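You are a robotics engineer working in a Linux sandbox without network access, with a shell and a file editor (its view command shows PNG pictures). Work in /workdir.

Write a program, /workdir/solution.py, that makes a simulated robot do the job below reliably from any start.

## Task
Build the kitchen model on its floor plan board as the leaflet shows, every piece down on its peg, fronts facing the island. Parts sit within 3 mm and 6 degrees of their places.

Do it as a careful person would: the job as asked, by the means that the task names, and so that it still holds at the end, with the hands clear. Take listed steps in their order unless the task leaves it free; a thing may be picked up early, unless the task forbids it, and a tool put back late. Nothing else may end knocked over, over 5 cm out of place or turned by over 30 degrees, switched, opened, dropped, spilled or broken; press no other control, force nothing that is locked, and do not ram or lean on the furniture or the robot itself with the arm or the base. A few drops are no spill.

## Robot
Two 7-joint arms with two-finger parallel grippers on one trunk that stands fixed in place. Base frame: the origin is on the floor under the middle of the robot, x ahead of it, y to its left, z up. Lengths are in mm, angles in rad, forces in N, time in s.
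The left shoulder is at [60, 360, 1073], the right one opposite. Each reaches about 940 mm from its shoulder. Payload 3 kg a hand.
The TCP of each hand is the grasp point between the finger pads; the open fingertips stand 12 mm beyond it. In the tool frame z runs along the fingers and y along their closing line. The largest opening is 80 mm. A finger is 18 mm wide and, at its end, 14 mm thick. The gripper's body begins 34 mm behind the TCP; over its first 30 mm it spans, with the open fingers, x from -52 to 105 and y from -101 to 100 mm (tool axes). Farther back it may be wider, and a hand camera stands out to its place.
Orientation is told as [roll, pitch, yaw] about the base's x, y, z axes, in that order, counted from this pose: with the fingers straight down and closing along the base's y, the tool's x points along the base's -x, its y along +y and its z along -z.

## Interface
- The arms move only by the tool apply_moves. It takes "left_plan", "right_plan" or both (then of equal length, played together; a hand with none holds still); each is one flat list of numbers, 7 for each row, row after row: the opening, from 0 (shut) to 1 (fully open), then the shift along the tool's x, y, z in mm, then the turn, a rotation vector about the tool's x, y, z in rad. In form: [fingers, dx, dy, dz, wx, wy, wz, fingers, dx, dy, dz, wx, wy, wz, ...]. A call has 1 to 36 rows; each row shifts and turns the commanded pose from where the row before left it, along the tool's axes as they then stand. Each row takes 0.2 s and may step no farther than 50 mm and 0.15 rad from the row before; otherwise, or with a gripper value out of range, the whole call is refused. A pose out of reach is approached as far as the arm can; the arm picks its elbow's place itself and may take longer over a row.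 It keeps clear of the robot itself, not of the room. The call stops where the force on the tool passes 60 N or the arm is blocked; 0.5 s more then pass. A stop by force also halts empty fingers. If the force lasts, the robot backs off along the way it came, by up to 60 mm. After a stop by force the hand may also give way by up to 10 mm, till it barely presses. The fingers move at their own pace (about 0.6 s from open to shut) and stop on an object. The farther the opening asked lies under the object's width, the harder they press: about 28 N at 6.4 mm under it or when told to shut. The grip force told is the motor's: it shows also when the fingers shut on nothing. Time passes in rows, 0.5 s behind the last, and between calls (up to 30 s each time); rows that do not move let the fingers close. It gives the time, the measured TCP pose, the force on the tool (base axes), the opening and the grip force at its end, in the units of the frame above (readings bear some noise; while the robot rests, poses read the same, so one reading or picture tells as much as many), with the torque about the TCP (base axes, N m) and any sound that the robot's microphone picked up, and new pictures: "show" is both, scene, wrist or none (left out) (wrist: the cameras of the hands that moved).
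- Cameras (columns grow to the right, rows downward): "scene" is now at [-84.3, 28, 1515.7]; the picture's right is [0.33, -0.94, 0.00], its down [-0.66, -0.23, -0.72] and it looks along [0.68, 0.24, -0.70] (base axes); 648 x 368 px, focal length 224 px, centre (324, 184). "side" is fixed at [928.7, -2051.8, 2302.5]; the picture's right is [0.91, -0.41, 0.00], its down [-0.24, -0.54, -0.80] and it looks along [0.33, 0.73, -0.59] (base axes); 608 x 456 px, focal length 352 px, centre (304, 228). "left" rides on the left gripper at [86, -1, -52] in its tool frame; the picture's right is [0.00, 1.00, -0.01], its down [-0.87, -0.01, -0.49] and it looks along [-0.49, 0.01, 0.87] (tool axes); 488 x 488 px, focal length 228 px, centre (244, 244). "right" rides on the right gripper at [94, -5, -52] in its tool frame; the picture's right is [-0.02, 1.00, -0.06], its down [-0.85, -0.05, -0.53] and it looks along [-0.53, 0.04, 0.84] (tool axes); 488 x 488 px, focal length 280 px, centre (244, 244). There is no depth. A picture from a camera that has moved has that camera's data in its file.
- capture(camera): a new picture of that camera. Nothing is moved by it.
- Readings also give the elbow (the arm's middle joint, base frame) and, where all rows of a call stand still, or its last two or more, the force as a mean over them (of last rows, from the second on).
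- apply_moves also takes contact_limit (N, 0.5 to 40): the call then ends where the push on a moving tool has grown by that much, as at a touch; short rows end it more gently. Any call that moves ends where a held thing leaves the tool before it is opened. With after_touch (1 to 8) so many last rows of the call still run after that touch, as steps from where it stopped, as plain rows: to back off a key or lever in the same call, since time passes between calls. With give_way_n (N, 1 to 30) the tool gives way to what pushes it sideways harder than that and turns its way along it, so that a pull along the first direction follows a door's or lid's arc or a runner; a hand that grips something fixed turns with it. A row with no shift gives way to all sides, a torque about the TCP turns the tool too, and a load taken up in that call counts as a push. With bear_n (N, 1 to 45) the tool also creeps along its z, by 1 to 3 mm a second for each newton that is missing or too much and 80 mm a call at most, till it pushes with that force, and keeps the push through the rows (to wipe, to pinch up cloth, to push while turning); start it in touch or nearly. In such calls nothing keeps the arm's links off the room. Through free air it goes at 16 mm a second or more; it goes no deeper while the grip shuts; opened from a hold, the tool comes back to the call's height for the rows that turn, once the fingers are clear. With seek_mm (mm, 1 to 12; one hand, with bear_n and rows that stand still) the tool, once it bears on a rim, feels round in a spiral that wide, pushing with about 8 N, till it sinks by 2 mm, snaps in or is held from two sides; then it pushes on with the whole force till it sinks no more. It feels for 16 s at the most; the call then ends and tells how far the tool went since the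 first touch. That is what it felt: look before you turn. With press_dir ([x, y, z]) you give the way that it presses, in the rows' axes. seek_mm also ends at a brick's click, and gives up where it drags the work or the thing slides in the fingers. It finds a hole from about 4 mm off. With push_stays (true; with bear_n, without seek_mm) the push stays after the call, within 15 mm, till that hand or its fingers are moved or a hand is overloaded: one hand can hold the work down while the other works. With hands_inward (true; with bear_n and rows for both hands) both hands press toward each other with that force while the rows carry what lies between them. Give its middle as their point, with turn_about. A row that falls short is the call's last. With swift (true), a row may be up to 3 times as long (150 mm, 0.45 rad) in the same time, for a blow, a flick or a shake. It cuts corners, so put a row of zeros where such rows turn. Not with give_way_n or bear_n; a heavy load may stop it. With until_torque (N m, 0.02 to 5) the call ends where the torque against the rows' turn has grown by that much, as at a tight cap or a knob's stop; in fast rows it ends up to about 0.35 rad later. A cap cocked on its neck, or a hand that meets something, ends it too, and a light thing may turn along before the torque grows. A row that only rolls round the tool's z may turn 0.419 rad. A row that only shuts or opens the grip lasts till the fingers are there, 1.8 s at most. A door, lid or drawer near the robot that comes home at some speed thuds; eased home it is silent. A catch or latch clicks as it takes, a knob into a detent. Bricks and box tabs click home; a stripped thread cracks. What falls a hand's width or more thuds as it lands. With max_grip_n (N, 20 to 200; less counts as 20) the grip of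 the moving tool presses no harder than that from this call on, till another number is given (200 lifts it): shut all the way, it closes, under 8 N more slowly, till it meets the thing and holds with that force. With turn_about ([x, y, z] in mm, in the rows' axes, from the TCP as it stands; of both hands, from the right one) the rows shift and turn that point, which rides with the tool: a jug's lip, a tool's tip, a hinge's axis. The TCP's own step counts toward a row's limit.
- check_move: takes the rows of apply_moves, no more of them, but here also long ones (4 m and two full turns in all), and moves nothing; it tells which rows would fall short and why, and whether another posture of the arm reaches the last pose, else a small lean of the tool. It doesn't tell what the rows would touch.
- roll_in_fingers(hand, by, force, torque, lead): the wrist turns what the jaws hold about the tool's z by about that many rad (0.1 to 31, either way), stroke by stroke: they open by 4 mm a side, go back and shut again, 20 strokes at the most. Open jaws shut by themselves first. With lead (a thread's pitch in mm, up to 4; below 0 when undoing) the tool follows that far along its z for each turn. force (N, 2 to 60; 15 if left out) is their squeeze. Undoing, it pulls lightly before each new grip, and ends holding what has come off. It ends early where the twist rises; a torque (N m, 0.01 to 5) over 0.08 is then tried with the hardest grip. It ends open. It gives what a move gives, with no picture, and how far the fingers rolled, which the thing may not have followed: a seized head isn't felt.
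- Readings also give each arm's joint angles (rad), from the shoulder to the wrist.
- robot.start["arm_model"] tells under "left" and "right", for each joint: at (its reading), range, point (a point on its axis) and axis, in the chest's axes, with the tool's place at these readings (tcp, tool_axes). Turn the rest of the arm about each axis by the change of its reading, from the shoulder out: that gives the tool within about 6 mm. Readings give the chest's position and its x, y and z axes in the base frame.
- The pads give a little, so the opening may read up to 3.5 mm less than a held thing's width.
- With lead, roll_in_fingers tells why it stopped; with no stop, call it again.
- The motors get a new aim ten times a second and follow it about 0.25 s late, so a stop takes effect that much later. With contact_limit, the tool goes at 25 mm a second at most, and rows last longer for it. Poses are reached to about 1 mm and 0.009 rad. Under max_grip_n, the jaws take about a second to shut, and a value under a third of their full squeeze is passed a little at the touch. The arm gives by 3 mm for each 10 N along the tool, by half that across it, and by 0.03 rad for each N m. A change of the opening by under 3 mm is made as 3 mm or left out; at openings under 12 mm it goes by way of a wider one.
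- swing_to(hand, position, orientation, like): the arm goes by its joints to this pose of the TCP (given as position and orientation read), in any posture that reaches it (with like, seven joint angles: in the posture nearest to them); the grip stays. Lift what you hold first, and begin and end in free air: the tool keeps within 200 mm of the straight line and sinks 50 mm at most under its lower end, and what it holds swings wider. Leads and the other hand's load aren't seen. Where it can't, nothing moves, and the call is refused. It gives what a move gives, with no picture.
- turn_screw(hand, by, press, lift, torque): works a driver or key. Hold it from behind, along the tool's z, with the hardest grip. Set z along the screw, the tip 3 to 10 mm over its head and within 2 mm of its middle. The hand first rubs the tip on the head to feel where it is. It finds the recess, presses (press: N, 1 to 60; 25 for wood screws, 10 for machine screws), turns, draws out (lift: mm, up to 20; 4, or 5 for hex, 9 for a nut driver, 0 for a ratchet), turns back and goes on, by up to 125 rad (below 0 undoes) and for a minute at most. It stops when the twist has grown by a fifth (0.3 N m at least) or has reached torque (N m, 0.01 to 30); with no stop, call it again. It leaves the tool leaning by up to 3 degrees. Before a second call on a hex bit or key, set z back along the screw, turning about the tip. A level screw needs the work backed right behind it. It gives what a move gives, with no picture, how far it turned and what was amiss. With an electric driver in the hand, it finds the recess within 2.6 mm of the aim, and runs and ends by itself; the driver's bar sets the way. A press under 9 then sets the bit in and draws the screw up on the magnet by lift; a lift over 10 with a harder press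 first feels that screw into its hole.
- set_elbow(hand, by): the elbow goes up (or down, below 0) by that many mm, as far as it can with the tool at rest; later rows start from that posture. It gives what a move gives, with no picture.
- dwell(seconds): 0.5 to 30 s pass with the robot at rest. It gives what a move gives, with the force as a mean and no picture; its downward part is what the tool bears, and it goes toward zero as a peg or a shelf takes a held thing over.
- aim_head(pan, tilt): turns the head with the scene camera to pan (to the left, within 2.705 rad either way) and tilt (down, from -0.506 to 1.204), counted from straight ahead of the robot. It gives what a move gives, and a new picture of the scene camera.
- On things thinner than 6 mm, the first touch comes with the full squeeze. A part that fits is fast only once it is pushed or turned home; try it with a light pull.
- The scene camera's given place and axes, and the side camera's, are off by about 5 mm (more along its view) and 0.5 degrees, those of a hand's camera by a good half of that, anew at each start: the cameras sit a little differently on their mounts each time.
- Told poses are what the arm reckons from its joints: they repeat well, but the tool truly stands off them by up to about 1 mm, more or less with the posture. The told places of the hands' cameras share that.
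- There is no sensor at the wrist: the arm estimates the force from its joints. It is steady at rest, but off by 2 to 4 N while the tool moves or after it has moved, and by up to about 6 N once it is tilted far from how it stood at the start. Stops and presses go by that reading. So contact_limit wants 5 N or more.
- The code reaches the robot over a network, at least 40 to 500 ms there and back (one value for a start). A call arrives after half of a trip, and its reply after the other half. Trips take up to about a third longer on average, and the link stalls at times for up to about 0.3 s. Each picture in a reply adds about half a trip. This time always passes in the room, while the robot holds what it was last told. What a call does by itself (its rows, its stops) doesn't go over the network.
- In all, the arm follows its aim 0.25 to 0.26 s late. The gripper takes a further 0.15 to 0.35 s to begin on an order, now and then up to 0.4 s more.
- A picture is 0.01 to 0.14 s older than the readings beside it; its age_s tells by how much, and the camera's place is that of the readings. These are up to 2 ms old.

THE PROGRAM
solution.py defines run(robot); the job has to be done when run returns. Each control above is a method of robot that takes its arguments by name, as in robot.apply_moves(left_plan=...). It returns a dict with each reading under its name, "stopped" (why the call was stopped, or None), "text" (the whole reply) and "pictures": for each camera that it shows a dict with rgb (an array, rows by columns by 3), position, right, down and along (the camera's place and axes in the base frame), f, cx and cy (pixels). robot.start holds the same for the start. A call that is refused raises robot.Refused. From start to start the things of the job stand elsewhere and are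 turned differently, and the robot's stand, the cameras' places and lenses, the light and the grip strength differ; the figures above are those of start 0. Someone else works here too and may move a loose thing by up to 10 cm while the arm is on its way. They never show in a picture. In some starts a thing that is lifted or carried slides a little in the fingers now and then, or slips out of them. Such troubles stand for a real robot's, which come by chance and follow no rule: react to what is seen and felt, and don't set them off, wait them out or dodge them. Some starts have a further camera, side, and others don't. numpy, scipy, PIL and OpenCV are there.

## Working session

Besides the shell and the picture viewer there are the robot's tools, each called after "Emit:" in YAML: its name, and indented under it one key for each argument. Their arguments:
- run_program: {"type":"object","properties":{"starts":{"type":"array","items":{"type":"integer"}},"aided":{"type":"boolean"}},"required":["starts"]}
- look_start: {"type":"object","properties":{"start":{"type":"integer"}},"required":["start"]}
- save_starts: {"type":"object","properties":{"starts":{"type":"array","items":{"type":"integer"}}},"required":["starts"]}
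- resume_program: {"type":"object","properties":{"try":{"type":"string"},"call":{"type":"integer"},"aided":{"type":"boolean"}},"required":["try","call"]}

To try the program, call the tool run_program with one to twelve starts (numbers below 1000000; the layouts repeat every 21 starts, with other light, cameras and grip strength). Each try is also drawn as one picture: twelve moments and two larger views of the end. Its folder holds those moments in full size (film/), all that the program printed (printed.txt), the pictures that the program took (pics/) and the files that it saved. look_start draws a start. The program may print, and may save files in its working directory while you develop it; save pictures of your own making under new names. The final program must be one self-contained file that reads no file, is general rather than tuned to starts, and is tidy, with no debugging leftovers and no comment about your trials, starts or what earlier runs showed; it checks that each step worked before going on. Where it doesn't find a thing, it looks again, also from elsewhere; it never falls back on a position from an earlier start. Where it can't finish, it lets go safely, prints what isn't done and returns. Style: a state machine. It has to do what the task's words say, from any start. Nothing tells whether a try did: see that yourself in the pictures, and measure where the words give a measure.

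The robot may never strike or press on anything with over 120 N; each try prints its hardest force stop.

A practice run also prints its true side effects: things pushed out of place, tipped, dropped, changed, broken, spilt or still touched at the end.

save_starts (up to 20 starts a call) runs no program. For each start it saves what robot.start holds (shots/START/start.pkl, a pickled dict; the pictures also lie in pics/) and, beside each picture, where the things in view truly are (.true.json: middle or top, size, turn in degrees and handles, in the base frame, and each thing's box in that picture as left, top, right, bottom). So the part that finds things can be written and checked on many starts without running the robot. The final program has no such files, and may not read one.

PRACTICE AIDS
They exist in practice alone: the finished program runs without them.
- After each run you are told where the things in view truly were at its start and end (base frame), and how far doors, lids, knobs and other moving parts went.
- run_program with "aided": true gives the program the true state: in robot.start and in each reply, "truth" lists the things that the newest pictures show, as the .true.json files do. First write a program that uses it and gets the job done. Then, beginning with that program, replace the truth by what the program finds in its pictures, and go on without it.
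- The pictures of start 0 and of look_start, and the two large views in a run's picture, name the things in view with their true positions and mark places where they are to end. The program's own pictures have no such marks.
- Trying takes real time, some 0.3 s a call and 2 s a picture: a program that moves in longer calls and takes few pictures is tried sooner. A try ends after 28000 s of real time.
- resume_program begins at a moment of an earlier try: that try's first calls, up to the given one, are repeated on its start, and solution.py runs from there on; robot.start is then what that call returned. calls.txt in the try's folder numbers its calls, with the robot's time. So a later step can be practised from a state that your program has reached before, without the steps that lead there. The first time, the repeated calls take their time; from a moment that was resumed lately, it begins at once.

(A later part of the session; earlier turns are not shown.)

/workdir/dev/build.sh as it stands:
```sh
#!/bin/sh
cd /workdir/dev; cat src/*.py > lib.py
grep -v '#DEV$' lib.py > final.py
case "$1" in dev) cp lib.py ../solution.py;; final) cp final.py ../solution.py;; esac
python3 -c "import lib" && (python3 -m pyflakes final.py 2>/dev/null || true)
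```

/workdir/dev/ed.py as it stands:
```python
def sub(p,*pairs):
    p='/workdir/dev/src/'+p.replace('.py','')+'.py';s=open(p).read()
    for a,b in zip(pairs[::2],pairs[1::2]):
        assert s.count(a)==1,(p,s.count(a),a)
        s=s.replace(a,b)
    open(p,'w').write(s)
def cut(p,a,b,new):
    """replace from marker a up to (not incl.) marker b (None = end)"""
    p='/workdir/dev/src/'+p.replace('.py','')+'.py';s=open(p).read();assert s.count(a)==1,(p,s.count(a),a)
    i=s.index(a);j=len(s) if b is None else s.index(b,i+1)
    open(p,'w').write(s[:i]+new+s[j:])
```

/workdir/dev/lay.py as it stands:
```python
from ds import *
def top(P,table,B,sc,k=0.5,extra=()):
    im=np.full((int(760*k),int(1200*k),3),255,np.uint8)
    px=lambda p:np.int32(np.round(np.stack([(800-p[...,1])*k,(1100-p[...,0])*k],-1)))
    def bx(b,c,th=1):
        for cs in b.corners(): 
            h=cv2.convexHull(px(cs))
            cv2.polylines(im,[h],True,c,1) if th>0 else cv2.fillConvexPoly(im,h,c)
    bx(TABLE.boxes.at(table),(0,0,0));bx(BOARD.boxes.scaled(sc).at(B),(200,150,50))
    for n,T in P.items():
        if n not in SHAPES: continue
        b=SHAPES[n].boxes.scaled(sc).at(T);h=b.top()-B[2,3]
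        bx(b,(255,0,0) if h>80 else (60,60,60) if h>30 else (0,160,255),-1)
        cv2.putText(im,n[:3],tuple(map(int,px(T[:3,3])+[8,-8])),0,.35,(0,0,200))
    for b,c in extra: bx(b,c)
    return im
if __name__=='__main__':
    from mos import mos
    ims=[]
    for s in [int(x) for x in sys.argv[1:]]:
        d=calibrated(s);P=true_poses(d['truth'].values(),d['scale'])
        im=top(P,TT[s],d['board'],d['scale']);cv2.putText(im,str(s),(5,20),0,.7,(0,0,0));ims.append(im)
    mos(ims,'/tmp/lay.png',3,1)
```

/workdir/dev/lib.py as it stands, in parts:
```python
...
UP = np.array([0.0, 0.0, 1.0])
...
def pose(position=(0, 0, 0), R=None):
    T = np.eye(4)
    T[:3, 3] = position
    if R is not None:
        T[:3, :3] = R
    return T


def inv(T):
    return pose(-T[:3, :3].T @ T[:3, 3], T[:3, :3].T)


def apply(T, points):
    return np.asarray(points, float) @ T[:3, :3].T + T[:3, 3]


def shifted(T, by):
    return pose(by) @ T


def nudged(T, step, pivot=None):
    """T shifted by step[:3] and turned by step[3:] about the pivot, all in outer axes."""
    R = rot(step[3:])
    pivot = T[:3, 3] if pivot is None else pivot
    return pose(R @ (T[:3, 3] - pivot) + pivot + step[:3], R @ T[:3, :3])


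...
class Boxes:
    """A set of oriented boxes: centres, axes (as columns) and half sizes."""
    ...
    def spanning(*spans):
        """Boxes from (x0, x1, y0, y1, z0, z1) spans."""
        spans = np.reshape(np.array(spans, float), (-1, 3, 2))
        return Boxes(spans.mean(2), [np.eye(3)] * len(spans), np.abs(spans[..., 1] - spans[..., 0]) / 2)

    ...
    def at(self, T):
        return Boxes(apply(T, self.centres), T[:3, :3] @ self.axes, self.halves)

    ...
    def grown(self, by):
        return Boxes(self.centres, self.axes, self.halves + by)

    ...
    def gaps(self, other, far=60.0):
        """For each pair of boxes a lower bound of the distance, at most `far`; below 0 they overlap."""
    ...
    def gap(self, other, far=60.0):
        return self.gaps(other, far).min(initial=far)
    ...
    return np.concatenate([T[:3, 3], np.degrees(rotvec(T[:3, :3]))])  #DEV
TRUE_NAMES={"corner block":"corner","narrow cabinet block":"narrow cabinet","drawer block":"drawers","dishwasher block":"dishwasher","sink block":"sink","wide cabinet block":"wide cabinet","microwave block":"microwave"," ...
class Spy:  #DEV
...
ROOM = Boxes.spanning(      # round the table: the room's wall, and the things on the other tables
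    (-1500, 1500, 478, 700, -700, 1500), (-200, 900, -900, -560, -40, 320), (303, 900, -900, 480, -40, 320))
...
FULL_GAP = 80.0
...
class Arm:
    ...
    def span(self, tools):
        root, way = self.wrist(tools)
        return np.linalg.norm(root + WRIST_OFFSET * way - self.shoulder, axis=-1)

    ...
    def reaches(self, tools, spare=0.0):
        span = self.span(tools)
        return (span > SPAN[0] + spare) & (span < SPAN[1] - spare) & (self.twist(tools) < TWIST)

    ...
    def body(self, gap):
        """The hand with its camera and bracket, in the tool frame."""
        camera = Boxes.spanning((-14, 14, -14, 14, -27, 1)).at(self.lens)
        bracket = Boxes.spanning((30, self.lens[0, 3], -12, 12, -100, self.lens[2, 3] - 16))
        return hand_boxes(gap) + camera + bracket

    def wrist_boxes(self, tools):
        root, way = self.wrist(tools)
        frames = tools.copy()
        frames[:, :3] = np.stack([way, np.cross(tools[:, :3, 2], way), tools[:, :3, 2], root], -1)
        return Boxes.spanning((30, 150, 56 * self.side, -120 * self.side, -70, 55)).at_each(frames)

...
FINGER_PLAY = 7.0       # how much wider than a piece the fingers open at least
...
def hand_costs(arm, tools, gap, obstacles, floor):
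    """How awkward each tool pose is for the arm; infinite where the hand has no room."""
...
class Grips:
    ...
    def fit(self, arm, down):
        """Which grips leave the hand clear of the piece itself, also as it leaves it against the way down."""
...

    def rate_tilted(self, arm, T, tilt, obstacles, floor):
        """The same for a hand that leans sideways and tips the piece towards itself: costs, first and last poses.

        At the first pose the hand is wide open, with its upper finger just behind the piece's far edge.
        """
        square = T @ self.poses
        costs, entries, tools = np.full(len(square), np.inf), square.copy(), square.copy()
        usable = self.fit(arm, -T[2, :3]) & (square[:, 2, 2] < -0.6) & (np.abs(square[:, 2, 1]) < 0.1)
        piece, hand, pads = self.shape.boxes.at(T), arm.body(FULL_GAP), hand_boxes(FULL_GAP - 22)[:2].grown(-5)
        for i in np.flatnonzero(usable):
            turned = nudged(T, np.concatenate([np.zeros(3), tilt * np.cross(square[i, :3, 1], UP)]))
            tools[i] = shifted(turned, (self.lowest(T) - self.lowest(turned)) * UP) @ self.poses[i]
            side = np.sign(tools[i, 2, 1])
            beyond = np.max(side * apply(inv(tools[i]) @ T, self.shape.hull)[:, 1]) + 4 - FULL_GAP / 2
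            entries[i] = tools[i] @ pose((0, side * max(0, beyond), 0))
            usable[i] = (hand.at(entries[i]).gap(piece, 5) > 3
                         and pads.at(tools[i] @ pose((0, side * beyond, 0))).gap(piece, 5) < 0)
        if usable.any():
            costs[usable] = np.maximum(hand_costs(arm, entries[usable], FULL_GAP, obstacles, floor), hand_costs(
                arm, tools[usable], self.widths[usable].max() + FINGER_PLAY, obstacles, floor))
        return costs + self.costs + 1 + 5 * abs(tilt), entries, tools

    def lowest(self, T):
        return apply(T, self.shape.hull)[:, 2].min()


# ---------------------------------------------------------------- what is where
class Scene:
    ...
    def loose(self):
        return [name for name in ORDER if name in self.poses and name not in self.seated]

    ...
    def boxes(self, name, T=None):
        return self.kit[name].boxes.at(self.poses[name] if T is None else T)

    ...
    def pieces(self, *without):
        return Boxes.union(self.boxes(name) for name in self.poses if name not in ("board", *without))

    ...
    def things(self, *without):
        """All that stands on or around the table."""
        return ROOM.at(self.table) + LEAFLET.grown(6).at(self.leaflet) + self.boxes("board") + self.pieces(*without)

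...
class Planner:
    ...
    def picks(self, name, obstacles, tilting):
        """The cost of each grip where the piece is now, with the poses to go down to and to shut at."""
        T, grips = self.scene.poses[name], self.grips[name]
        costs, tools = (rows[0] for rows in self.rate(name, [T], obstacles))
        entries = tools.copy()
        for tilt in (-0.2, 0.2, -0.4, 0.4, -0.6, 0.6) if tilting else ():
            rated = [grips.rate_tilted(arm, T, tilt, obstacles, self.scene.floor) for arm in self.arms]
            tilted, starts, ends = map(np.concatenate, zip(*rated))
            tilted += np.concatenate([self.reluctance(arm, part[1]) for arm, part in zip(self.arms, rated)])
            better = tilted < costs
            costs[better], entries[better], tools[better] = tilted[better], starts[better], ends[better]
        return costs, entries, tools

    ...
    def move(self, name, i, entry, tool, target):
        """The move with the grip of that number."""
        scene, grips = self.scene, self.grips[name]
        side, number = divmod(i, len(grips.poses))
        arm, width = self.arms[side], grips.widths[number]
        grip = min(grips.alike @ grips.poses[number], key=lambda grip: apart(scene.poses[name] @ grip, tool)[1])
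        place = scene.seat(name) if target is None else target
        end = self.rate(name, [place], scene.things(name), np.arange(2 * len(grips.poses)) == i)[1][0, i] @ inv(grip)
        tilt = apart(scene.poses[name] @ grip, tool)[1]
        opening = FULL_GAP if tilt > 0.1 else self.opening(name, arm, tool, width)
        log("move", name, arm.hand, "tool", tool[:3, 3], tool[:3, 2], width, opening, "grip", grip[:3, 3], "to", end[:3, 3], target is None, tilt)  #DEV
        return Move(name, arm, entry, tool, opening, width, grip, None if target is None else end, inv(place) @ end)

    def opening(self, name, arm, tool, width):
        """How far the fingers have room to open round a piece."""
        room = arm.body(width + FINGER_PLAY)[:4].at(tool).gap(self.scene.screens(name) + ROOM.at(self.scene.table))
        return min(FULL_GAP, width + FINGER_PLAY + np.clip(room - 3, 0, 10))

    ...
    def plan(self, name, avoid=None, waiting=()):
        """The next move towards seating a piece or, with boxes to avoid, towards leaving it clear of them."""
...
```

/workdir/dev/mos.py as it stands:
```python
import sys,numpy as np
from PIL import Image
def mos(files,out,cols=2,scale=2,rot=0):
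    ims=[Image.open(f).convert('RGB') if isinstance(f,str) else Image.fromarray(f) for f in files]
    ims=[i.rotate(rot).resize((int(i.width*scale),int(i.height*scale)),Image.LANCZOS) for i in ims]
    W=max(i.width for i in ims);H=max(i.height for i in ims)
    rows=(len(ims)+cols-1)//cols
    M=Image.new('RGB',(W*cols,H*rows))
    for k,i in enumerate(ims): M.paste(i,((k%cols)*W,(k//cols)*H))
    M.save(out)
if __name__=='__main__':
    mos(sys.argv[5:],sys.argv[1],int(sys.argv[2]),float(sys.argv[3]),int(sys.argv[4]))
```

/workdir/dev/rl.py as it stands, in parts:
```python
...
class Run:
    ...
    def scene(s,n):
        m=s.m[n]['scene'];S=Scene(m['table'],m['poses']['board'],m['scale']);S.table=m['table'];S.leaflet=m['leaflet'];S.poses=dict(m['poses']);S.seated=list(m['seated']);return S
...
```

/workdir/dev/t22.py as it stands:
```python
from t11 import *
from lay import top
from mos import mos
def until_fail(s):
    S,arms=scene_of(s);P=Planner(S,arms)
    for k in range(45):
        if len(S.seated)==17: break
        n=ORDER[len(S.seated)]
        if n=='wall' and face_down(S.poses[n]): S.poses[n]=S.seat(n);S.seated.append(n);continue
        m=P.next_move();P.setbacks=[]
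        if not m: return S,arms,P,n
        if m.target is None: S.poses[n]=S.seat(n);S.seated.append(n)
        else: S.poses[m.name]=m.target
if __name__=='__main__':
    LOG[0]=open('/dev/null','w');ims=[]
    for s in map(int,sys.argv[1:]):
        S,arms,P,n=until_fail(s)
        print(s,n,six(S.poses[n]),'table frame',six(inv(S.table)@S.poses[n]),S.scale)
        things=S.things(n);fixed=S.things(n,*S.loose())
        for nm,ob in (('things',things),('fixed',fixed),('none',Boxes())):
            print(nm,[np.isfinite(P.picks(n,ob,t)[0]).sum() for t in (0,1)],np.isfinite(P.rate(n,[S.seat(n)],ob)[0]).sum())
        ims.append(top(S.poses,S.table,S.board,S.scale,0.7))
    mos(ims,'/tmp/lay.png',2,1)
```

```bash
cd /workdir/dev; cat src/62_lookout.py src/35_hunt.py
```

```text
# ---------------------------------------------------------------- looking

PIECES = (*ORDER, "rest")


class Lookout:
    """Takes pictures with the hands' cameras and keeps the scene up to date by them."""

    def __init__(self, scene, arms):
        self.scene, self.arms = scene, arms
        self.chance = np.random.default_rng(0)
        self.doubts = set()     # things that a picture didn't show where they should be
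        self.confirmed = {}     # how often each thing was doubted and then found unmoved

    def park(self, arm):
        if apart(arm.aim, arm.home)[0] > 5:
            arm.travel(Journey(arm.home, arm.body(arm.opening), self.scene.things() + self.scene.top()))

    def make_way_for(self, arm):
        self.park(self.arms[arm is self.arms[0]])

    def shoot(self, arm):
        shot = arm.shoot().balance(self.scene.table, self.scene.screens() + self.scene.boxes("board")[:1])
        record(self.scene, shot)  #DEV
        return shot

    def check(self, shot, *without):
        """What the shot should show, and doesn't, falls under doubt."""
        scene = self.scene
        for name in set(scene.poses) - set(without):
            shape, T, screens = scene.kit[name], scene.poses[name], scene.screens(name)
            if np.linalg.norm(shot.eye - T[:3, 3]) < 350 and share_in_view(shot, shape, T, screens) > 0.45:
                share, due = agreement([shot], shape, T, screens, slack_of(shot, scene.middle(name)), True)
                tones = ramp(skin_likeness([shot], shape, T, screens), 0.1, 0.5)
                presence = (share * due + 3) / (due + 4) * (0.55 + 0.45 * tones)
                if presence < 0.6: log("  presence", name, presence, due, share_in_view(shot, shape, T, screens))  #DEV
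                if presence < (0.17 if name in scene.seated else 0.36) - 0.1 * self.confirmed.get(name, 0):
                    log("doubt", name, presence)  #DEV
                    self.doubts.add(name)

    def fit_base(self, name, shot):
        """Fits the board and the thing that has the piece's peg anew, by a shot from above that peg."""
        scene = self.scene
        for base in filter(None, ("board", CARRIERS.get(name))):
            T = fit_pose([shot], scene.kit[base], scene.poses[base], scene.screens(base), [1, 1, 0, 0, 0, 0.01],
                         (6, 4, 2.5, 1.5), pose(scene.seat(name)[:3, 3]))
            log("base", base, six(inv(scene.seat(name)) @ T @ inv(scene.poses[base]) @ scene.seat(name)), agreement([shot], scene.kit[base], T, scene.screens(base)))  #DEV
            share, due = agreement([shot], scene.kit[base], T, scene.screens(base), 1.5)
            if share > 0.4 and due > (60 if base == "board" else 15):
                scene.update(base, T)

    def look(self, points, ways, count, near, arms=None):
        """Takes up to that many shots that show the points, each from about its way and that near."""
        room, screens, shots = self.scene.things() + self.scene.headroom(), self.scene.screens(), []
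        views = [(arm, tool) for arm in arms or self.arms for tool in arm.viewpoints(self.chance, points, ways, near, room)]
        worth = np.zeros((len(views) + 1, len(points)))
        for row, (arm, tool) in zip(worth, views):
            shot = arm.preview(tool)
            rays = shot.eye - points
            row[:] = (np.minimum(1, near / np.linalg.norm(rays, axis=1)) ** 3 * ramp(np.sum(unit(rays) * ways, 1), 0.6, 0.9)
                      * (1 - apart(arm.aim, tool)[0] / 5000 - apart(arm.aim, tool)[1] / 40))
            row[row > 0.05] *= shot.sees(points[row > 0.05], screens, 25)
        seen = np.full(len(points), 0.05)
        for _ in range(3):
            chosen = best_cover(worth, seen, count - len(shots))
            for arm in sorted(self.arms, key=lambda arm: arm.aim[2, 3]):
                todo = [i for i in chosen if views[i][0] is arm]
                while todo:
                    i = min(todo, key=lambda i: len(arm.sweep(arm.aim, views[i][1])))
                    todo.remove(i)
                    if self.visit(*views[i]):
                        shots.append(self.shoot(arm))
                        seen = np.maximum(seen, worth[i])
                    worth[i] = 0
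        log("look", len(views), len(shots), seen.mean())  #DEV
        return shots

    def visit(self, arm, tool):
        try:
            self.make_way_for(arm)
            arm.opening = FULL_GAP
            arm.travel(Journey(tool, arm.body(FULL_GAP), self.scene.things() + self.scene.headroom()))
        except NoWay as trouble:
            log("visit", trouble, six(tool))  #DEV
            return False
        return True

    def look_at_board(self, arm):
        """Shots of the board from all round, to calibrate that hand's camera by."""
        corners = apply(self.scene.board, lifted(rectangle(170, 130), BOARD_TOP + 8))
        ways = unit(lifted(circle(0.9, sides=6), 1))
        return self.look(np.repeat(corners, len(ways), 0), np.tile(ways, (4, 1)), 6, 280, [arm])

    def look_over(self, places=None, radius=140.0):
        """Shots of the table, or only of its parts round some places, from all sides."""
        scene, half = self.scene, np.array(TABLE_SIZE) / 2
        cells = apply(scene.table, level_grid(15 - half, half, 57, 0)).reshape(-1, 3)
        cells = cells[np.any(apply(inv(scene.leaflet), cells)[:, :2] * [-1, 1] > -50, 1)]
        if places is not None:
            distances = np.linalg.norm(cells[:, None, :2] - np.array(places)[:, :2], axis=2).min(1)
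            cells = cells[distances < radius + distances.min()]
        points = np.repeat(np.concatenate([cells + 25 * UP, cells + 95 * UP]), 4, 0)
        ways = np.tile(unit(QUARTERS @ rot_z(np.pi / 4) + 1.2 * UP), (2 * len(cells), 1))
        return self.look(points, ways, 4 + len(cells) // 8, 300)

    def look_around(self, names, count):
        """Close shots of the pieces' sides."""
        scene, points, ways = self.scene, [], []
        for name in names:
            R, size = scene.poses[name][:3, :3], scene.kit[name].size
            for axis, side in itertools.product(np.argsort(np.abs(R[2]))[:2], (-1, 1)):
                points.append(scene.middle(name) + side * R[:, axis] * (size[axis] / 2 + 3))
                ways.append(unit(side * R[:, axis] + UP))
        return self.look(np.array(points), np.array(ways), count, 210)

    def certain(self, name, shots):
        """Whether the shots show a piece well enough to tell which one it is and where its front is."""
        scene = self.scene
        shape, T, screens = scene.kit[name], scene.poses[name], scene.screens(name)
        best = best_shots(shots, shape, T, screens)
        merit, views = merit_of(best, shape, T, screens), sum(share_in_view(shot, shape, T, screens) for shot in best)
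        likeness, in_view = front_likeness(shots, shape, T, screens)
        log("  certain?", name, six(T), merit, likeness, in_view)  #DEV
        if merit < (0.55 if name == "wall" else 0.35) or views < 1.5:
            return False
        if shape.marks is None or likeness * np.sqrt(in_view) > 0.38:
            return True
        others = [fit for _, fit in settle(shots, name, shape, T, screens) if apart(fit, T)[1] > 0.5]
        return in_view < 0.3 and shape.size[2] > 2 * shape.size[1] and all(
            front_missing(shots, shape, fit, screens) for fit in others)

    def review_board(self, shots):
        """Fits the board, with all that is seated, anew; looks for it afresh if the shots don't show it there."""
        scene, screens = self.scene, self.scene.screens(*self.scene.seated)
        model = scene.kit["board"].bearing((scene.kit[name], inv(scene.board) @ scene.poses[name]) for name in scene.seated)

        def fitted(guess):
            T = fit_pose(shots, model, guess, screens, [10, 10, 0, 0, 0, 0.05], (8, 6, 4, 2.5, 1.5))
            return *agreement(shots, model, T, screens, 2.0, True), T

        share, expected, T = fitted(scene.board)
        if expected > 200 and share < 0.55:
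            share, expected, T = max((fitted(guess_board(shot, scene.floor)[1]) for shot in shots), key=lambda fit: fit[0])
        log("  review board", share, expected, six(inv(scene.board) @ T))  #DEV
        self.confirm("board", apart(scene.board, T)[0] < 2)
        if expected > 200 and share >= 0.55:
            scene.update("board", T)

    def confirm(self, name, unmoved):
        self.confirmed[name] = unmoved * (self.confirmed.get(name, 0) + (name in self.doubts))

    def review(self, places, shots):
        """Fits the things near the places anew; pieces that the shots don't show there are forgotten."""
        scene = self.scene
        self.review_board(shots)
        near = [name for name in PIECES if name in scene.poses
                and any(np.linalg.norm((scene.middle(name) - place)[:2]) < 130 for place in places)]
        for name in near:
            shape, before, screens = scene.kit[name], scene.poses[name], scene.screens(name)
            merit, T = refit(best_shots(shots, shape, before, screens), name, shape, before, screens)
            log("  review", name, merit, six(inv(before) @ T), name in scene.seated and six(inv(scene.seat(name)) @ T))  #DEV
            if front_missing(shots, shape, T, screens) and merit > 0.3:
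                log("front missing", name, front_likeness(shots, shape, T, screens))  #DEV
                scene.forget(name)
            elif merit > 0.3:
                scene.poses[name] = T
                if name in scene.seated and not scene.sits(name, T, 4.5):
                    scene.unseat(name)
            elif name not in scene.seated or skin_likeness(shots, shape, before, screens) < 0.45:
                scene.forget(name)
            self.confirm(name, name in scene.poses and apart(before, T)[0] < 2)

    def ways_to_rest(self, name, fallen):
        """Orientations and heights at which to look for a piece."""
        floor = self.scene.floor
        ways = [(np.eye(3), floor)]
        if fallen:
            ways = list(itertools.product(standing_turns(name), (floor, floor + (BOARD_TOP + 2) * self.scene.scale)))
        if name == "wall":
            ways += [(np.eye(3), floor + 9.5)] + [(rot([np.radians(roll), 0, 0]), floor) for roll in (78, 88, 98)]
        return ways

    def find(self, shots, fallen):
        """Looks in the shots for the pieces that the scene lacks; gives the names of those that are found."""
        scene, found = self.scene, []
        search = Search(shots, scene)
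        for family in FAMILIES:
            names = [name for name in family if name not in scene.poses]
            for name, (_, T) in search.find(names, lambda name: self.ways_to_rest(name, fallen)).items():
                scene.poses[name] = T
                found.append(name)
        for name in found:
            shape, screens = scene.kit[name], scene.screens(name)
            T = settle(shots, name, shape, scene.poses[name], screens)[0][1]
            scene.poses[name] = refit(best_shots(shots, shape, T, screens), name, shape, T, screens)[1]
        return found


def best_cover(worth, seen, count):
    """Picks up to that many rows of worth, each time the one that adds most to what is seen."""
    chosen = []
    for _ in range(count):
        gains = np.maximum(worth - seen, 0).sum(1)
        if gains.max() > 0.1:
            chosen.append(gains.argmax())
            seen = np.maximum(seen, worth[chosen[-1]])
    return chosen


def best_shots(shots, shape, T, blockers, count=6):
    """A few shots that show the shape from close by and from different sides."""
    points = apply(T, shape.middle + 0.4 * CORNER_SIGNS * shape.size)
    shares = np.array([shot.sees(points, blockers, 6).mean() for shot in shots])
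    rays = np.array([shot.eye - points.mean(0) for shot in shots]).reshape(-1, 3)
    worth, chosen = np.sqrt(shares) / np.maximum(np.linalg.norm(rays, axis=1), 200), []
    while len(chosen) < count and worth.max(initial=0) > bool(chosen) / 900:
        i = worth.argmax()
        chosen.append(shots[i])
        worth *= np.clip(np.linalg.norm(unit(rays) - unit(rays[i]), axis=1) / 0.6, 0, 1) ** 0.5
    return chosen


def upright(T):
    return T[2, 2] > 0.99


def settle(shots, name, shape, guess, blockers):
    """The fits near a guess, tried also turned by quarters, the best first: merit and pose."""
    middle, fits = apply(guess, shape.middle), []
    shots = best_shots(shots, shape, guess, blockers, 7)
    sides = np.sort(shape.size[np.argsort(np.abs(guess[2, :3]))[:2]])
    alike = turns_alike(name) if abs(guess[2, 2]) > 0.99 else 1
    propped = name == "wall" and guess[2, 1] > 0.9
    spread = [4, 4, 3 * propped, 0.08 * propped, 0.08 * propped, 0.15 * (alike < 3)]
    for yaw in np.arange(0, 6.2 / alike, np.pi / 2 if sides[1] < 1.3 * sides[0] else np.pi)[:1 if propped else 4]:
        T = fit_pose(shots, shape, nudged(guess, np.array([0, 0, 0, 0, 0, yaw]), middle), blockers, spread, (4, 2.5, 1.5))
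        fits.append((merit_of(shots, shape, T, blockers), T))
    return sorted(fits, key=lambda fit: -fit[0])


def refit(shots, name, shape, T, blockers):
    """The fit near a pose: at its height and lean, unless the shots clearly show others. Gives merit and pose."""
    yaw = 0.1 * (turns_alike(name) < 3 or not upright(T))
    level = fit_pose(shots, shape, T, blockers, [3, 3, 0, 0, 0, yaw], (5, 3, 1.5))
    merit = merit_of(shots, shape, level, blockers, True)
    leans = [np.zeros(3), *(0.2 * QUARTERS @ rot_z(-yaw_of(T)))][:1 if merit > 0.6 else 5]
    guesses = [nudged(level, np.array([0, 0, 2 * lean.any(), *lean]), apply(level, shape.middle)) for lean in leans]
    leaning = max((fit_pose(shots, shape, guess, blockers, [4, 4, 5, 0.15, 0.15, yaw], (8, 6, 4, 2.5, 1.5))
                   for guess in guesses), key=lambda fit: merit_of(shots, shape, fit, blockers))
    other = merit_of(shots, shape, leaning, blockers, True)
    log("  refit", name, len(shots), merit, other, six(inv(level) @ leaning))  #DEV
    return (other, leaning) if other > max(merit + 0.15, 0.4) else (merit, level)


def sag_of(shape, held, down):
    """How far a held piece can slide that way (in the tool frame) and still be between the pads."""
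    return np.clip(8 - np.min(apply(held, shape.hull) @ down), 0, 30)


def fit_slide(shot, shape, held, blockers):
    """The pose of a held piece in the tool frame if the shot clearly shows that it has slid, else None."""
    down = unit(-shot.tool[2, :3] * [1, 0, 1])

    def fitted(drop, turn, spread, reaches):
        guess = shot.tool @ pose(R=rot([0, turn, 0])) @ shifted(held, drop * down)
        return fit_pose([shot], shape, guess, blockers, spread, reaches, shot.tool)

    def likelihood(fit):
        change = inv(shot.tool) @ fit @ inv(held)
        drop = max(0, change[:3, 3] @ down)
        return (merit_of([shot], shape, fit, blockers) - np.sum((change[:3, 3] - drop * down) ** 2) / 25 ** 2
                - min(drop, 8) / 250 - (apart(change, np.eye(4))[1] / 1.5) ** 2)

    starts = [(0, turn) for turn in (0, -0.15, 0.15, -0.3, 0.3)]
    starts += itertools.product(np.arange(5, sag_of(shape, held, down), 6), (0, -0.2, 0.2))
    kept = fitted(0, 0, [0.3, 0.3, 0.3, 0.002, 0.004, 0.002], (3, 2, 1.5))
    slid = max([kept] + [fitted(*start, [3, 0.3, 3, 0.002, 0.1, 0.002], (12, 8, 5, 3, 1.5)) for start in starts], key=likelihood)
    before, after = (merit_of([shot], shape, fit, blockers, True) for fit in (kept, slid))
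    now = pinched(inv(shot.tool) @ slid @ inv(held)) @ held
    moved = np.linalg.norm(apply(now, shape.hull) - apply(held, shape.hull), axis=1).max()
    log("held", before, six(inv(shot.tool) @ kept @ inv(held)), after, six(now @ inv(held)), moved)  #DEV
    fit_slide.last = before, after, moved, now  #DEV
    return now if moved > 1.8 and after > max(before + 0.1, 0.45) else None


class Search:
    """Looks for pieces in a set of shots, wherever these show nothing that is known already."""

    STEP, MARGIN = 2.5, 60

    def __init__(self, shots, scene):
        self.shots, self.scene = shots, scene
        half = np.array(TABLE_SIZE) / 2 + 10
        self.grid = np.float32(apply(scene.table, level_grid(-half, half, self.STEP, 0)) * [1, 1, 0])
        self.free = [shot.free_of(scene.screens() + scene.boxes("board")[1:]) for shot in shots]
        self.soft = [cv2.GaussianBlur(shot.rgb, (0, 0), 1.0) for shot in shots]
        self._layers = {}

    def layer(self, tone, height):
        """For each place at that height, how much the shots show that tone there, or which way their edges run.

        The map has an empty margin round the grid.
        """
        key = tone, 3 * round(height / 3)
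        if key not in self._layers:
            points, total, weights = self.grid + key[1] * UP, 0.0, 0.03
            for shot, free, soft in zip(self.shots, self.free, self.soft):
                pixels = shot.project(points)
                weight = sample(free, pixels) * np.minimum(1, 300 / np.linalg.norm(points - shot.eye, axis=2)) ** 3
                if tone == "edge":
                    dy, dx = np.gradient(np.log(np.float32(sample(soft, pixels)) + 20), axis=(0, 1))
                    values = np.sum((dx + 1j * dy) ** 2, 2) / (np.sum(dx * dx + dy * dy, 2) + 0.045 ** 2)
                else:
                    values = shot.likeness(tone, pixels)
                total, weights = total + weight * values, weights + weight
            self._layers[key] = np.pad(total / weights, self.MARGIN).astype(np.complex64 if tone == "edge" else np.float32)
        return self._layers[key]

    def filled(self, shape, T):
        """For each place, how well the key part of a shape that rests like T could have its middle there."""
        box, tone = shape.key[0].at(T), shape.key[1]
        if box.top() < shape.boxes.at(T).top() - 10 and tone == "dark":
            return ndimage.gaussian_filter(self.layer("plain", box.top()), 6)
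        tones = ("dark", "stone") if tone == "dark" else (tone,)
        shares = (0.85 if "plain" in shape.tones else -0.55, 0.85)
        low, high = (np.minimum(1, sum(self.layer(tone, box.centres[0, 2] + share * box.extents()[0, 2])
                                       for tone in tones)) for share in shares)
        blur = 0.45 * box.extents()[0, :2].min() / self.STEP
        return ndimage.gaussian_filter(np.sqrt(low * high), blur, mode="constant")

    def guesses(self, name, R, floor, count):
        """Rough poses of a piece that rests at that height with orientation R, bar a turn, each with a score."""
        shape = self.scene.kit[name]
        T = shape.resting(R, floor * UP)
        T = shifted(T, -shape.key[0].at(T).centres[0] * [1, 1, 0])
        filled = self.filled(shape, T)[self.MARGIN:-self.MARGIN, self.MARGIN:-self.MARGIN]
        rows, columns = np.nonzero(filled > 0.35)
        places = self.grid[rows, columns] + shape.key[0].at(T).centres
        free = self.scene.pieces("rest").distances(places) > 0.3 * shape.size.min()
        free &= (self.scene.floor_at(places) < floor + 2) & (self.scene.floor_at(places, 25) > floor - 11)
        rows, columns = rows[free], columns[free]
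        rims = shape.samples[np.abs(shape.samples[:, 1] @ R[2]) < 0.4]
        rims = rims[~shape.cores.hide(shape.middle + 1e5 * R[2], rims[:, 0])]
        rims = rims[::max(1, len(rims) // 48)]
        points, tangents = apply(T, rims[:, 0]), rims[:, 1] @ R.T @ [1, 1j, 0]
        weights = np.where((rims[:, 2:4] @ R[2]).max(1) > 0.9, 1.0, 0.6)
        layers = [self.layer("edge", z).ravel() for z in points[:, 2]]
        patches = shape.skin[:, 1] @ R[2] > 0.9
        patches &= ~np.isin(shape.skin_tones, (shape.key[1], "plain", "stone"))
        spots = apply(T, shape.skin[patches, 0])
        tones = [self.layer(tone, z).ravel() for tone, z in zip(shape.skin_tones[patches], spots[:, 2])]
        stride = self.grid.shape[1] + 2 * self.MARGIN
        cells = (rows + self.MARGIN) * stride + columns + self.MARGIN
        alike = max(turns_alike(name), 2 * (name in CABINETS)) if abs(R[2, 2]) > 0.99 else 1
        yaws = np.arange(0, 6.27 / alike, min(0.26, 8 / np.linalg.norm(np.abs(R[:2]) @ shape.size)))
        scores = np.zeros((len(yaws), len(cells)), np.float32)
        for score, turn in zip(scores, np.exp(1j * yaws)):
            offsets = np.round(points @ [1, 1j, 0] * turn / self.STEP)
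            for layer, offset, way in zip(layers, offsets, np.complex64(weights * np.conj(tangents * turn) ** 2)):
                score -= (layer[cells + int(offset.imag * stride + offset.real)] * way).real
            for layer, offset in zip(tones, np.round(spots @ [1, 1j, 0] * turn / self.STEP)):
                score += 0.4 * weights.sum() / len(spots) * layer[cells + int(offset.imag * stride + offset.real)]
        best = (0.1 + scores.max(0) / weights.sum()) * np.minimum(filled[rows, columns], 0.6 if len(spots) else 0.8)
        for _ in range(min(count, len(cells))):
            i = best.argmax()
            if best[i] > 0.05:
                turn = self.scene.table[:3, :3] @ rot_z(yaws[scores[:, i].argmax()])
                yield best[i], pose(self.grid[rows[i], columns[i]], turn) @ T
            best[np.hypot(rows - rows[i], columns - columns[i]) * self.STEP < max(22, 0.4 * np.median(shape.size))] = 0

    def candidates(self, name, ways, count):
        """The best fits of a piece that rests in one of these ways (orientation, height): merit and pose."""
        guesses = sorted((g for way in ways for g in self.guesses(name, *way, count)), key=lambda g: -g[0])
        return [settle(self.shots, name, self.scene.kit[name], T, self.scene.screens())[0]
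                for score, T in guesses[:count + len(ways)] if score > 0.45 * guesses[0][0]]

    def plausible(self, name, merit, T):
        """A fit mustn't run into a known piece, and one of a fallen piece has to be the more striking."""
        return (merit > (0.17 if upright(T) or name == "wall" else 0.3)
                and self.scene.kit[name].cores.at(T).gap(self.scene.pieces("rest", *STOOLS)) > -5)

    def find(self, names, ways):
        """Shares the places that fit out among pieces that look alike; gives merit and pose by name."""
        found = [(merit, i, T) for i, name in enumerate(names)
                 for merit, T in self.candidates(name, ways(name), len(names) + 1) if self.plausible(name, merit, T)]
        sites, best = [], {}
        for merit, i, T in sorted(found, key=lambda fit: -fit[0]):
            boxes = self.scene.boxes(names[i], T)
            j = next((j for j, site in enumerate(sites) if site.gap(boxes) < -3), len(sites))
            sites += [boxes] * (j == len(sites))
            best.setdefault((i, j), (merit, T))
        merits = np.zeros((len(names), len(sites)))
        for (i, j), (merit, _) in best.items():
            merits[i, j] = merit
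        log(names, merits.round(2).tolist())  #DEV
        return {names[i]: best[i, j] for i, j in zip(*linear_sum_assignment(-merits)) if (i, j) in best}
```

```bash
cd /workdir/dev; cat > a.py <<'E'
from t22 import *
LOG[0]=open('/dev/null','w')
S,arms,P,n=until_fail(4)
for n in ('narrow cabinet','drawers'):
  G=P.grips[n];T=S.poses[n];tools=T@G.poses
  for arm in arms:
    u=(G.costs>=5)&(tools[:,2,2]<-.45)&G.fit(arm,-T[2,:3])
    r=arm.reaches(tools)&arm.reaches(shifted(tools,50*UP))
    print(n,arm.hand,((G.costs>=5)&(tools[:,2,2]<-.45)).sum(),u.sum(),(u&r).sum(),np.sort(arm.span(tools[u]))[[0,-1]])
    for i in np.flatnonzero(u&r)[:14]:
        b=arm.body(G.widths[i]+7).at(tools[i])+arm.wrist_boxes(tools[i:i+1])
        print('  ',tools[i,:3,2],tools[i,:3,0],b.gaps(ROOM.at(S.table),14).min(1).round(0),b.gaps(S.pieces(n),14).min(1).round(0)[:5])
E
python3 a.py
```

```text
narrow cabinet left 36 36 12 [188.69 430.4 ]
   [-0.26  0.02 -0.97] [-0.96  0.09  0.26] [ 14.   0.  14. -11. -61. -61.  14.  -4. -27.   7.  14.  12.] [-1. 14.  4. 14. 14.]
   [-0.5   0.05 -0.87] [-0.86  0.08  0.5 ] [ 14.   1.  14. -10. -58. -57.  14.   3. -22.  13.  14.  14.] [ 3. 14. 12. 14. 14.]
   [-0.7   0.07 -0.71] [-0.7   0.07  0.71] [ 14.   1.  14.  -9. -56. -53.  14.   8. -17.  14.  14.  14.] [ 3. 14. 14. 14. 14.]
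   [-0.86  0.08 -0.5 ] [-0.5   0.05  0.87] [ 14.   1.  14.  -8. -55. -51.  14.  12. -14.  14.  14.  14.] [ 3. 14. 14. 14. 14.]
   [-0.08 -0.25 -0.97] [-0.31 -0.91  0.26] [ 14.  14.  14.   2. -35. -56. -31. -89. -90.  14.  14. -48.] [14. 14. 14. 14. 14.]
   [-0.16 -0.47 -0.87] [-0.28 -0.82  0.5 ] [  14.    9.   14.   -9.  -52.  -86.  -50. -158. -124.   14.   10. -111.] [14. 14. 14. 14. 14.]
   [-0.23 -0.67 -0.71] [-0.23 -0.67  0.71] [  14.    8.   14.  -15.  -62. -106.  -58. -212. -144.   14.  -15. -165.] [14. 14. 14. 14. 14.]
   [-0.28 -0.82 -0.5 ] [-0.16 -0.47  0.87] [  14.    9.   14.  -18.  -67. -119.  -60. -212. -153.    7.  -35. -207.] [14. 14. 14. 14. 14.]
   [-0.08 -0.25 -0.97] [ 0.31  0.91 -0.26] [ 14.  14.   2.  14. -35. -57.  14. -89. -26. -83. -69. -48.] [14. 14. 14. 14. 14.]
   [-0.16 -0.47 -0.87] [ 0.28  0.82 -0.5 ] [   9.   14.   -9.   14.  -52.  -87.   10. -158.  -66.  -92.  -87. -111.] [14. 14. 14. 14. 14.]
   [-0.23 -0.67 -0.71] [ 0.23  0.67 -0.71] [   8.   14.  -15.   14.  -62. -107.  -10. -212.  -97.  -88.  -94. -165.] [14. 14. 14. 14. 14.]
   [-0.28 -0.82 -0.5 ] [ 0.16  0.47 -0.87] [   9.   14.  -18.   14.  -68. -120.  -26. -212. -120.  -77.  -91. -207.] [14. 14. 14. 14. 14.]
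narrow cabinet right 36 36 0 [ 747.34 1080.14]
drawers left 36 36 9 [157.24 379.75]
   [-0.87  0.02 -0.5 ] [-0.5   0.01  0.87] [ 14.  14.  14.  14. -23. -21.  14.  14.  12.  14.  14.  14.] [ 14.  -3.  14. -15. -10.]
   [-0.71  0.01 -0.71] [-0.71  0.01  0.71] [ 14.  14.  14.  14. -24. -23.  14.  14.  10.  14.  14.  14.] [ 14.  -4.  14. -11.  -0.]
   [-0.5   0.01 -0.87] [-0.87  0.02  0.5 ] [ 14.  14.  14.  14. -26. -25.  14.  14.   7.  14.  14.  14.] [14. -3. 14. -5. 12.]
   [ 0.11 -0.86 -0.5 ] [-0.06  0.5  -0.87] [  14.   14.   14.   14.   -2.  -58.    8. -223.  -71.  -50.  -64. -171.] [ 14.  -8.  14. -15. -11.]
   [ 0.09 -0.7  -0.71] [-0.09  0.7  -0.71] [  14.   14.   14.   14.    3.  -45.   14. -183.  -46.  -62.  -67. -129.] [ 14.  -8.  14. -11.  -0.]
   [ 0.06 -0.5  -0.87] [-0.11  0.86 -0.5 ] [  14.   14.   14.   14.   14.  -22.   14. -125.  -12.  -66.  -60.  -76.] [14. -7. 14. -5. 12.]
   [ 0.11 -0.86 -0.5 ] [ 0.06 -0.5   0.87] [  14.   14.   14.   14.   -2.  -58.  -29. -223. -107.   14.   -3. -171.] [ -8.  14. -15.  14. -11.]
   [ 0.09 -0.7  -0.71] [ 0.09 -0.7   0.71] [  14.   14.   14.   14.    3.  -45.  -27. -183.  -97.   14.   14. -129.] [ -8.  14. -11.  14.  -0.]
   [ 0.06 -0.5  -0.87] [ 0.11 -0.86  0.5 ] [  14.   14.   14.   14.   14.  -23.  -17. -125.  -74.   14.   14.  -76.] [-7. 14. -5. 14. 12.]
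drawers right 36 36 2 [ 706.11 1025.08]
   [-0.09  0.7  -0.71] [ 0.09 -0.7  -0.71] [14. 14. 14. 14. 14. 14. 14. 14. 14. 14. 14. 14.] [ 3. 14. 14. 14. 14.]
   [-0.11  0.86 -0.5 ] [ 0.06 -0.5  -0.87] [14. 14. 14. 14. 14. 14. 14. 14. 14. 14. 14. 14.] [ 3. 14. 14. 14. 14.]
```

```bash
cd /workdir/dev; cat > a.py <<'E'
from t22 import *
LOG[0]=open('/dev/null','w')
S,arms,P,n=until_fail(4)
LOG[0]=sys.stdout
n='drawers';arm=arms[1]
G=P.grips[n];T=S.poses[n];tools=T@G.poses
u=(tools[:,2,2]<-.45)&G.fit(arm,-T[2,:3])&arm.reaches(tools)&arm.reaches(shifted(tools,50*UP))
for i in np.flatnonzero(u):
    b=arm.body(G.widths[i]+7).at(tools[i])+arm.wrist_boxes(tools[i:i+1])
    print(G.costs[i],tools[i,:3,2],[(m,b.gap(S.boxes(m)).round(1)) for m in S.poses if m!=n and b.gap(S.boxes(m))<8],b.gap(arm.other_arm))
print(np.isfinite(P.picks(n,S.things(n),False)[0]).sum())
print(P.plan(n,S.boxes('narrow cabinet').grown(60),('narrow cabinet',)))
E
python3 a.py | cut -c1-200
```

```text
0.25925925925925924 [ 0.47  0.53 -0.71] [] -106.7835877025783
0.10648148148148145 [ 0.58  0.64 -0.5 ] [] -109.0875121258493
0.1203703703703704 [ 0.58  0.64 -0.5 ] [] -113.08872938237782
0.22685185185185186 [ 0.58  0.64 -0.5 ] [] -113.08872938237782
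0.10648148148148145 [ 0.58  0.64 -0.5 ] [] -108.33908323365348
0.25925925925925924 [ 0.47  0.53 -0.71] [] -106.7835877025783
0.10648148148148145 [ 0.58  0.64 -0.5 ] [] -109.0875121258493
0.1203703703703704 [ 0.58  0.64 -0.5 ] [] -113.08872938237782
0.22685185185185186 [ 0.58  0.64 -0.5 ] [] -113.08872938237782
0.10648148148148145 [ 0.58  0.64 -0.5 ] [] -108.33908323365348
5.339527027027027 [-0.09  0.7  -0.71] [('narrow cabinet', np.float64(3.3))] -48.319106045187596
5.329391891891892 [-0.11  0.86 -0.5 ] [('narrow cabinet', np.float64(3.3))] -51.91388456400182
0
None
```

```bash
cd /workdir/dev; cat > a.py <<'E'
from ed import *
cut('50_grips','    def rate_tilted(','    def lowest(','''    def rate_tilted(self, arm, T, tilt, obstacles, floor):
        """The same for a hand that leans sideways and tips the piece towards itself: costs, first and last poses.

        At the first pose the hand has its upper finger just behind the piece's far edge.
        """
        square = T @ self.poses
        costs, entries, tools = np.full(len(square), np.inf), square.copy(), square.copy()
        usable = self.fit(arm, -T[2, :3]) & (square[:, 2, 2] < -0.6) & (np.abs(square[:, 2, 1]) < 0.1)
        piece, pad = self.shape.boxes.at(T), Boxes.spanning((-4, 4, -2, 2, -3, 7))
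        for i in np.flatnonzero(usable):
            turned = nudged(T, np.concatenate([np.zeros(3), tilt * np.cross(square[i, :3, 1], UP)]))
            tools[i] = shifted(turned, (self.lowest(T) - self.lowest(turned)) * UP) @ self.poses[i]
            side, edge = np.sign(tools[i, 2, 1]), self.far_edge(T, tools[i])
            gap = min(2 * edge + 8, FULL_GAP)
            entries[i] = tools[i] @ pose((0, side * (edge + 4 - gap / 2), 0))
            if (arm.reaches(entries[i]) and arm.body(gap).at(entries[i]).gap(piece, 5) > 3
                    and pad.at(tools[i] @ pose((0, side * edge, 0))).gap(piece, 5) < 0):
                costs[i] = max(hand_costs(arm, entries[i:i + 1], gap, obstacles, floor)[0],
                               hand_costs(arm, tools[i:i + 1], self.widths[i] + FINGER_PLAY, obstacles, floor)[0])
        return costs + self.costs + 1 + 5 * abs(tilt), entries, tools

    def far_edge(self, T, tool):
        """How far the piece reaches from the TCP towards the upper finger."""
        return np.max(np.sign(tool[2, 1]) * apply(inv(tool) @ T, self.shape.hull)[:, 1])

''')
sub('65_plan','''        opening = FULL_GAP if tilt > 0.1 else self.opening(name, arm, tool, width)
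''','''        opening = (min(2 * grips.far_edge(scene.poses[name], tool) + 8, FULL_GAP) if tilt > 0.1
                   else self.opening(name, arm, tool, width))
''')
E
python3 a.py; sh build.sh; export OMP_NUM_THREADS=1; (python3 t11.py 2 10 & python3 t11.py 4 18; wait); grep "^move" /tmp/t11_2.log | head -7 | cut -c1-200;  grep "^move" /tmp/t11_4.log | head -8 | cut -c1-200
```

```text
2 22 9 micr<nar pant<nar draw left<wal hob
10 18 7 draw wall~
4 21 24 oven<nar frid<nar micr<nar NARROW CABINET!! slab
18 22 8 micr<cor draw wall~ oven pant hob
move corner left tool [622.   -16.   758.36] [ 0. -0. -1.] 30.408 47.408 grip [ 0.    0.   25.36] to [738.69 341.07 744.4 ] True 0.0
move microwave left tool [484.   553.   819.13] [-0. -0. -1.] 28.507 45.507 grip [ 0.    0.   86.13] to [518.61 274.67 733.  ] False 0.0
move pantry left tool [612.   531.   819.13] [ 0.  0. -1.] 28.507 43.238 grip [ 0.    0.   86.13] to [668.91 139.81 744.4 ] False 0.0
move narrow cabinet left tool [540.23 604.43 771.74] [ 0.22  0.45 -0.87] 28.507 45.507 grip [ 1.75  0.   38.74] to [742.45 307.07 744.4 ] True 0.0
move drawers left tool [738.08 652.1  768.83] [-0.02  0.26 -0.97] 37.724 54.724 grip [ 0.68  0.59 35.83] to [530.41 546.65 733.  ] False 0.0
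move drawers left tool [530.41 546.65 772.21] [ 0. -0. -1.] 28.507 45.507 grip [ 0.    0.   39.21] to [745.9 275.9 744.4] True 0.0
move dishwasher left tool [773.36 -75.36 772.09] [ 0.18 -0.18 -0.97] 28.507 45.507 grip [-0.91  0.   39.09] to [709.78 338.83 744.4 ] True 0.0
move corner left tool [286.   150.   762.94] [ 0. -0. -1.] 29.823 46.823 grip [ 0.    0.   24.94] to [502.88 209.28 749.18] True 0.0
move oven right tool [251.64 438.29 821.13] [-0.55  0.44 -0.71] 27.959 44.959 grip [ 0.46  0.   83.13] to [328.75  46.52 738.  ] False 0.0
move fridge right tool [344.   302.   822.15] [ 0.  0. -1.] 48.463 65.463 grip [ 0.    0.   84.15] to [283.53 124.49 738.  ] False 0.0
move microwave left tool [451.   414.   822.15] [-0.  0. -1.] 27.959 44.959 grip [ 0.    0.   84.15] to [604.69 323.98 738.  ] False 0.0
move drawers left tool [257.77 503.5  775.35] [-0.53  0.47 -0.71] 27.959 44.959 grip [ 3.73  0.   37.35] to [510.53 145.43 749.18] True 0.0
move dishwasher right tool [ 397.76 -297.04  762.94] [-0. -0. -1.] 27.959 44.959 grip [-5.51  0.   24.94] to [474.54 206.82 749.18] True 0.0
move sink left tool [404.   -97.   762.94] [-0.  0. -1.] 27.959 44.959 grip [ 0.    0.   24.94] to [439.84 202.66 749.18] True 0.0
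move wide cabinet right tool [285.31 282.15 776.25] [-0.09  0.24 -0.97] 27.959 44.959 grip [ 0.91  0.   38.25] to [393.57 197.12 749.18] True 0.0
```

```bash
cd /workdir/dev; cat > a.py <<'E'
from t22 import *
LOG[0]=open('/dev/null','w')
S,arms,P,n=until_fail(4)
LOG[0]=sys.stdout
for n in ('narrow cabinet','drawers'):
  G=P.grips[n];T=S.poses[n];fixed=S.things(n,*S.loose())
  c,e,t=P.picks(n,fixed,True)
  for i in np.flatnonzero(np.isfinite(c)):
    arm=arms[i//len(G.poses)];j=i%len(G.poses)
    b=arm.body(G.widths[j]+7).at(t[i])
    print(n[:3],arm.hand,c[i].round(1),G.widths[j].round(),G.poses[j,:3,3].round(),t[i,:3,2],t[i,2,1].round(1),b.gaps(S.pieces(n),14).min(1).round(1)[:5])
E
python3 a.py | cut -c1-200
```

```text
nar left 4.1 28.0 [-2.  0. 24.] [-0.27  0.67 -0.69] 0.2 [ -3.5  14.  -22.1  14.   -3.6]
nar left 4.5 28.0 [-2.  0. 37.] [-0.27  0.67 -0.69] 0.2 [ -6.1  14.  -14.4  14.    5.9]
nar left 3.5 28.0 [-12.   0.  24.] [-0.39  0.59 -0.71] 0.0 [ -1.6  14.  -12.3  14.    8.8]
nar left 3.6 28.0 [-12.   0.  37.] [-0.39  0.59 -0.71] 0.0 [-1.6 14.  -5.2 14.  14. ]
nar left 4.7 28.0 [ 2.  0. 24.] [-0.27  0.67 -0.69] 0.2 [ -2.4  14.  -22.1  14.   -6.7]
nar left 5.1 28.0 [ 2.  0. 37.] [-0.27  0.67 -0.69] 0.2 [ -5.   14.  -14.4  14.    2.8]
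nar left 2.6 28.0 [-3.  0. 37.] [-0.47  0.73 -0.5 ] 0.0 [  0.3  14.  -11.8  14.    8.5]
nar left 3.3 28.0 [-13.   0.  37.] [-0.47  0.73 -0.5 ] 0.0 [-1.6 14.  -6.  14.  14. ]
nar left 3.0 28.0 [ 2.  0. 37.] [-0.47  0.73 -0.5 ] 0.0 [  1.6  14.  -11.8  14.    4.3]
dra left 2.6 28.0 [ 4.  0. 37.] [-0.64  0.58 -0.5 ] 0.0 [14.  -1.2 14.  -5.7 14. ]
dra left 1.8 28.0 [ 4.  0. 24.] [-0.53  0.47 -0.71] 0.0 [ 14.   -1.2  14.  -11.7   9.3]
dra left 2.0 28.0 [ 4.  0. 37.] [-0.53  0.47 -0.71] 0.0 [14.  -1.2 14.  -4.6 14. ]
```

```bash
cd /workdir/dev; cat > a.py <<'E'
from ed import *
cut('50_grips','        piece, pad = self.shape.boxes.at(T), Boxes','    def lowest(','''        for i in np.flatnonzero(usable):
            turned = nudged(T, np.concatenate([np.zeros(3), tilt * np.cross(square[i, :3, 1], UP)]))
            tools[i] = shifted(turned, (self.lowest(T) - self.lowest(turned)) * UP) @ self.poses[i]
            last = hand_costs(arm, tools[i:i + 1], self.widths[i] + FINGER_PLAY, obstacles, floor)[0]
            edge = self.far_edge(T, tools[i])
            behind = apply(inv(self.poses[i]) @ inv(T) @ tools[i], edge)
            for gap in (FULL_GAP, min(self.widths[i] + 18, FULL_GAP)) if np.isfinite(last) else ():
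                behind[1] = np.sign(edge[1]) * (gap / 2 - 4)
                entry = tools[i] @ pose(edge - behind)
                cost = max(last, hand_costs(arm, entry[None], gap, obstacles, floor)[0])
                if cost < costs[i] and arm.body(gap).at(entry).gap(self.shape.boxes.at(T), 5) > 2.5:
                    costs[i], entries[i] = cost, entry
        return costs + self.costs + 1 + 5 * abs(tilt), entries, tools

    def far_edge(self, T, tool):
        """The point of the piece that lies farthest towards the upper finger, in the tool frame."""
        return max(apply(inv(tool) @ T, self.shape.hull), key=lambda point: point[1] * tool[2, 1])

''')
sub('65_plan','''        opening = (min(2 * grips.far_edge(scene.poses[name], tool) + 8, FULL_GAP) if tilt > 0.1
                   else self.opening(name, arm, tool, width))
''','''        opening = (2 * abs(grips.far_edge(scene.poses[name], entry)[1]) + 8 if tilt > 0.1
                   else self.opening(name, arm, tool, width))
''','(-0.2, 0.2, -0.4, 0.4, -0.6, 0.6)','(-0.2, 0.2, -0.35, 0.35, -0.52, 0.52)')
E
python3 a.py; sh build.sh; export OMP_NUM_THREADS=1; (python3 t11.py 2 10 & python3 t11.py 4 18; wait); grep -h "^move" /tmp/t11_2.log /tmp/t11_4.log | grep -v " 0.0$" | cut -c1-200
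```

```text
2 22 8 micr<nar pant<nar draw left<wal hob
10 18 7 draw wall~
4 21 31 oven<nar frid<nar micr<nar NARROW CABINET!! slab
18 22 8 micr<cor draw wall~ oven pant hob
move wall left tool [422.28 493.34 832.14] [-0.11  0.3  -0.95] 28.185 80.0 grip [-38.94  -6.58  86.06] to [662.83 179.84 756.27] True 0.2
move wall left tool [443.63 466.99 836.28] [ 0.05  0.49 -0.87] 29.352 80.0 grip [ 27.94  -6.85 101.17] to [666.05 224.45 759.74] True 0.52
```

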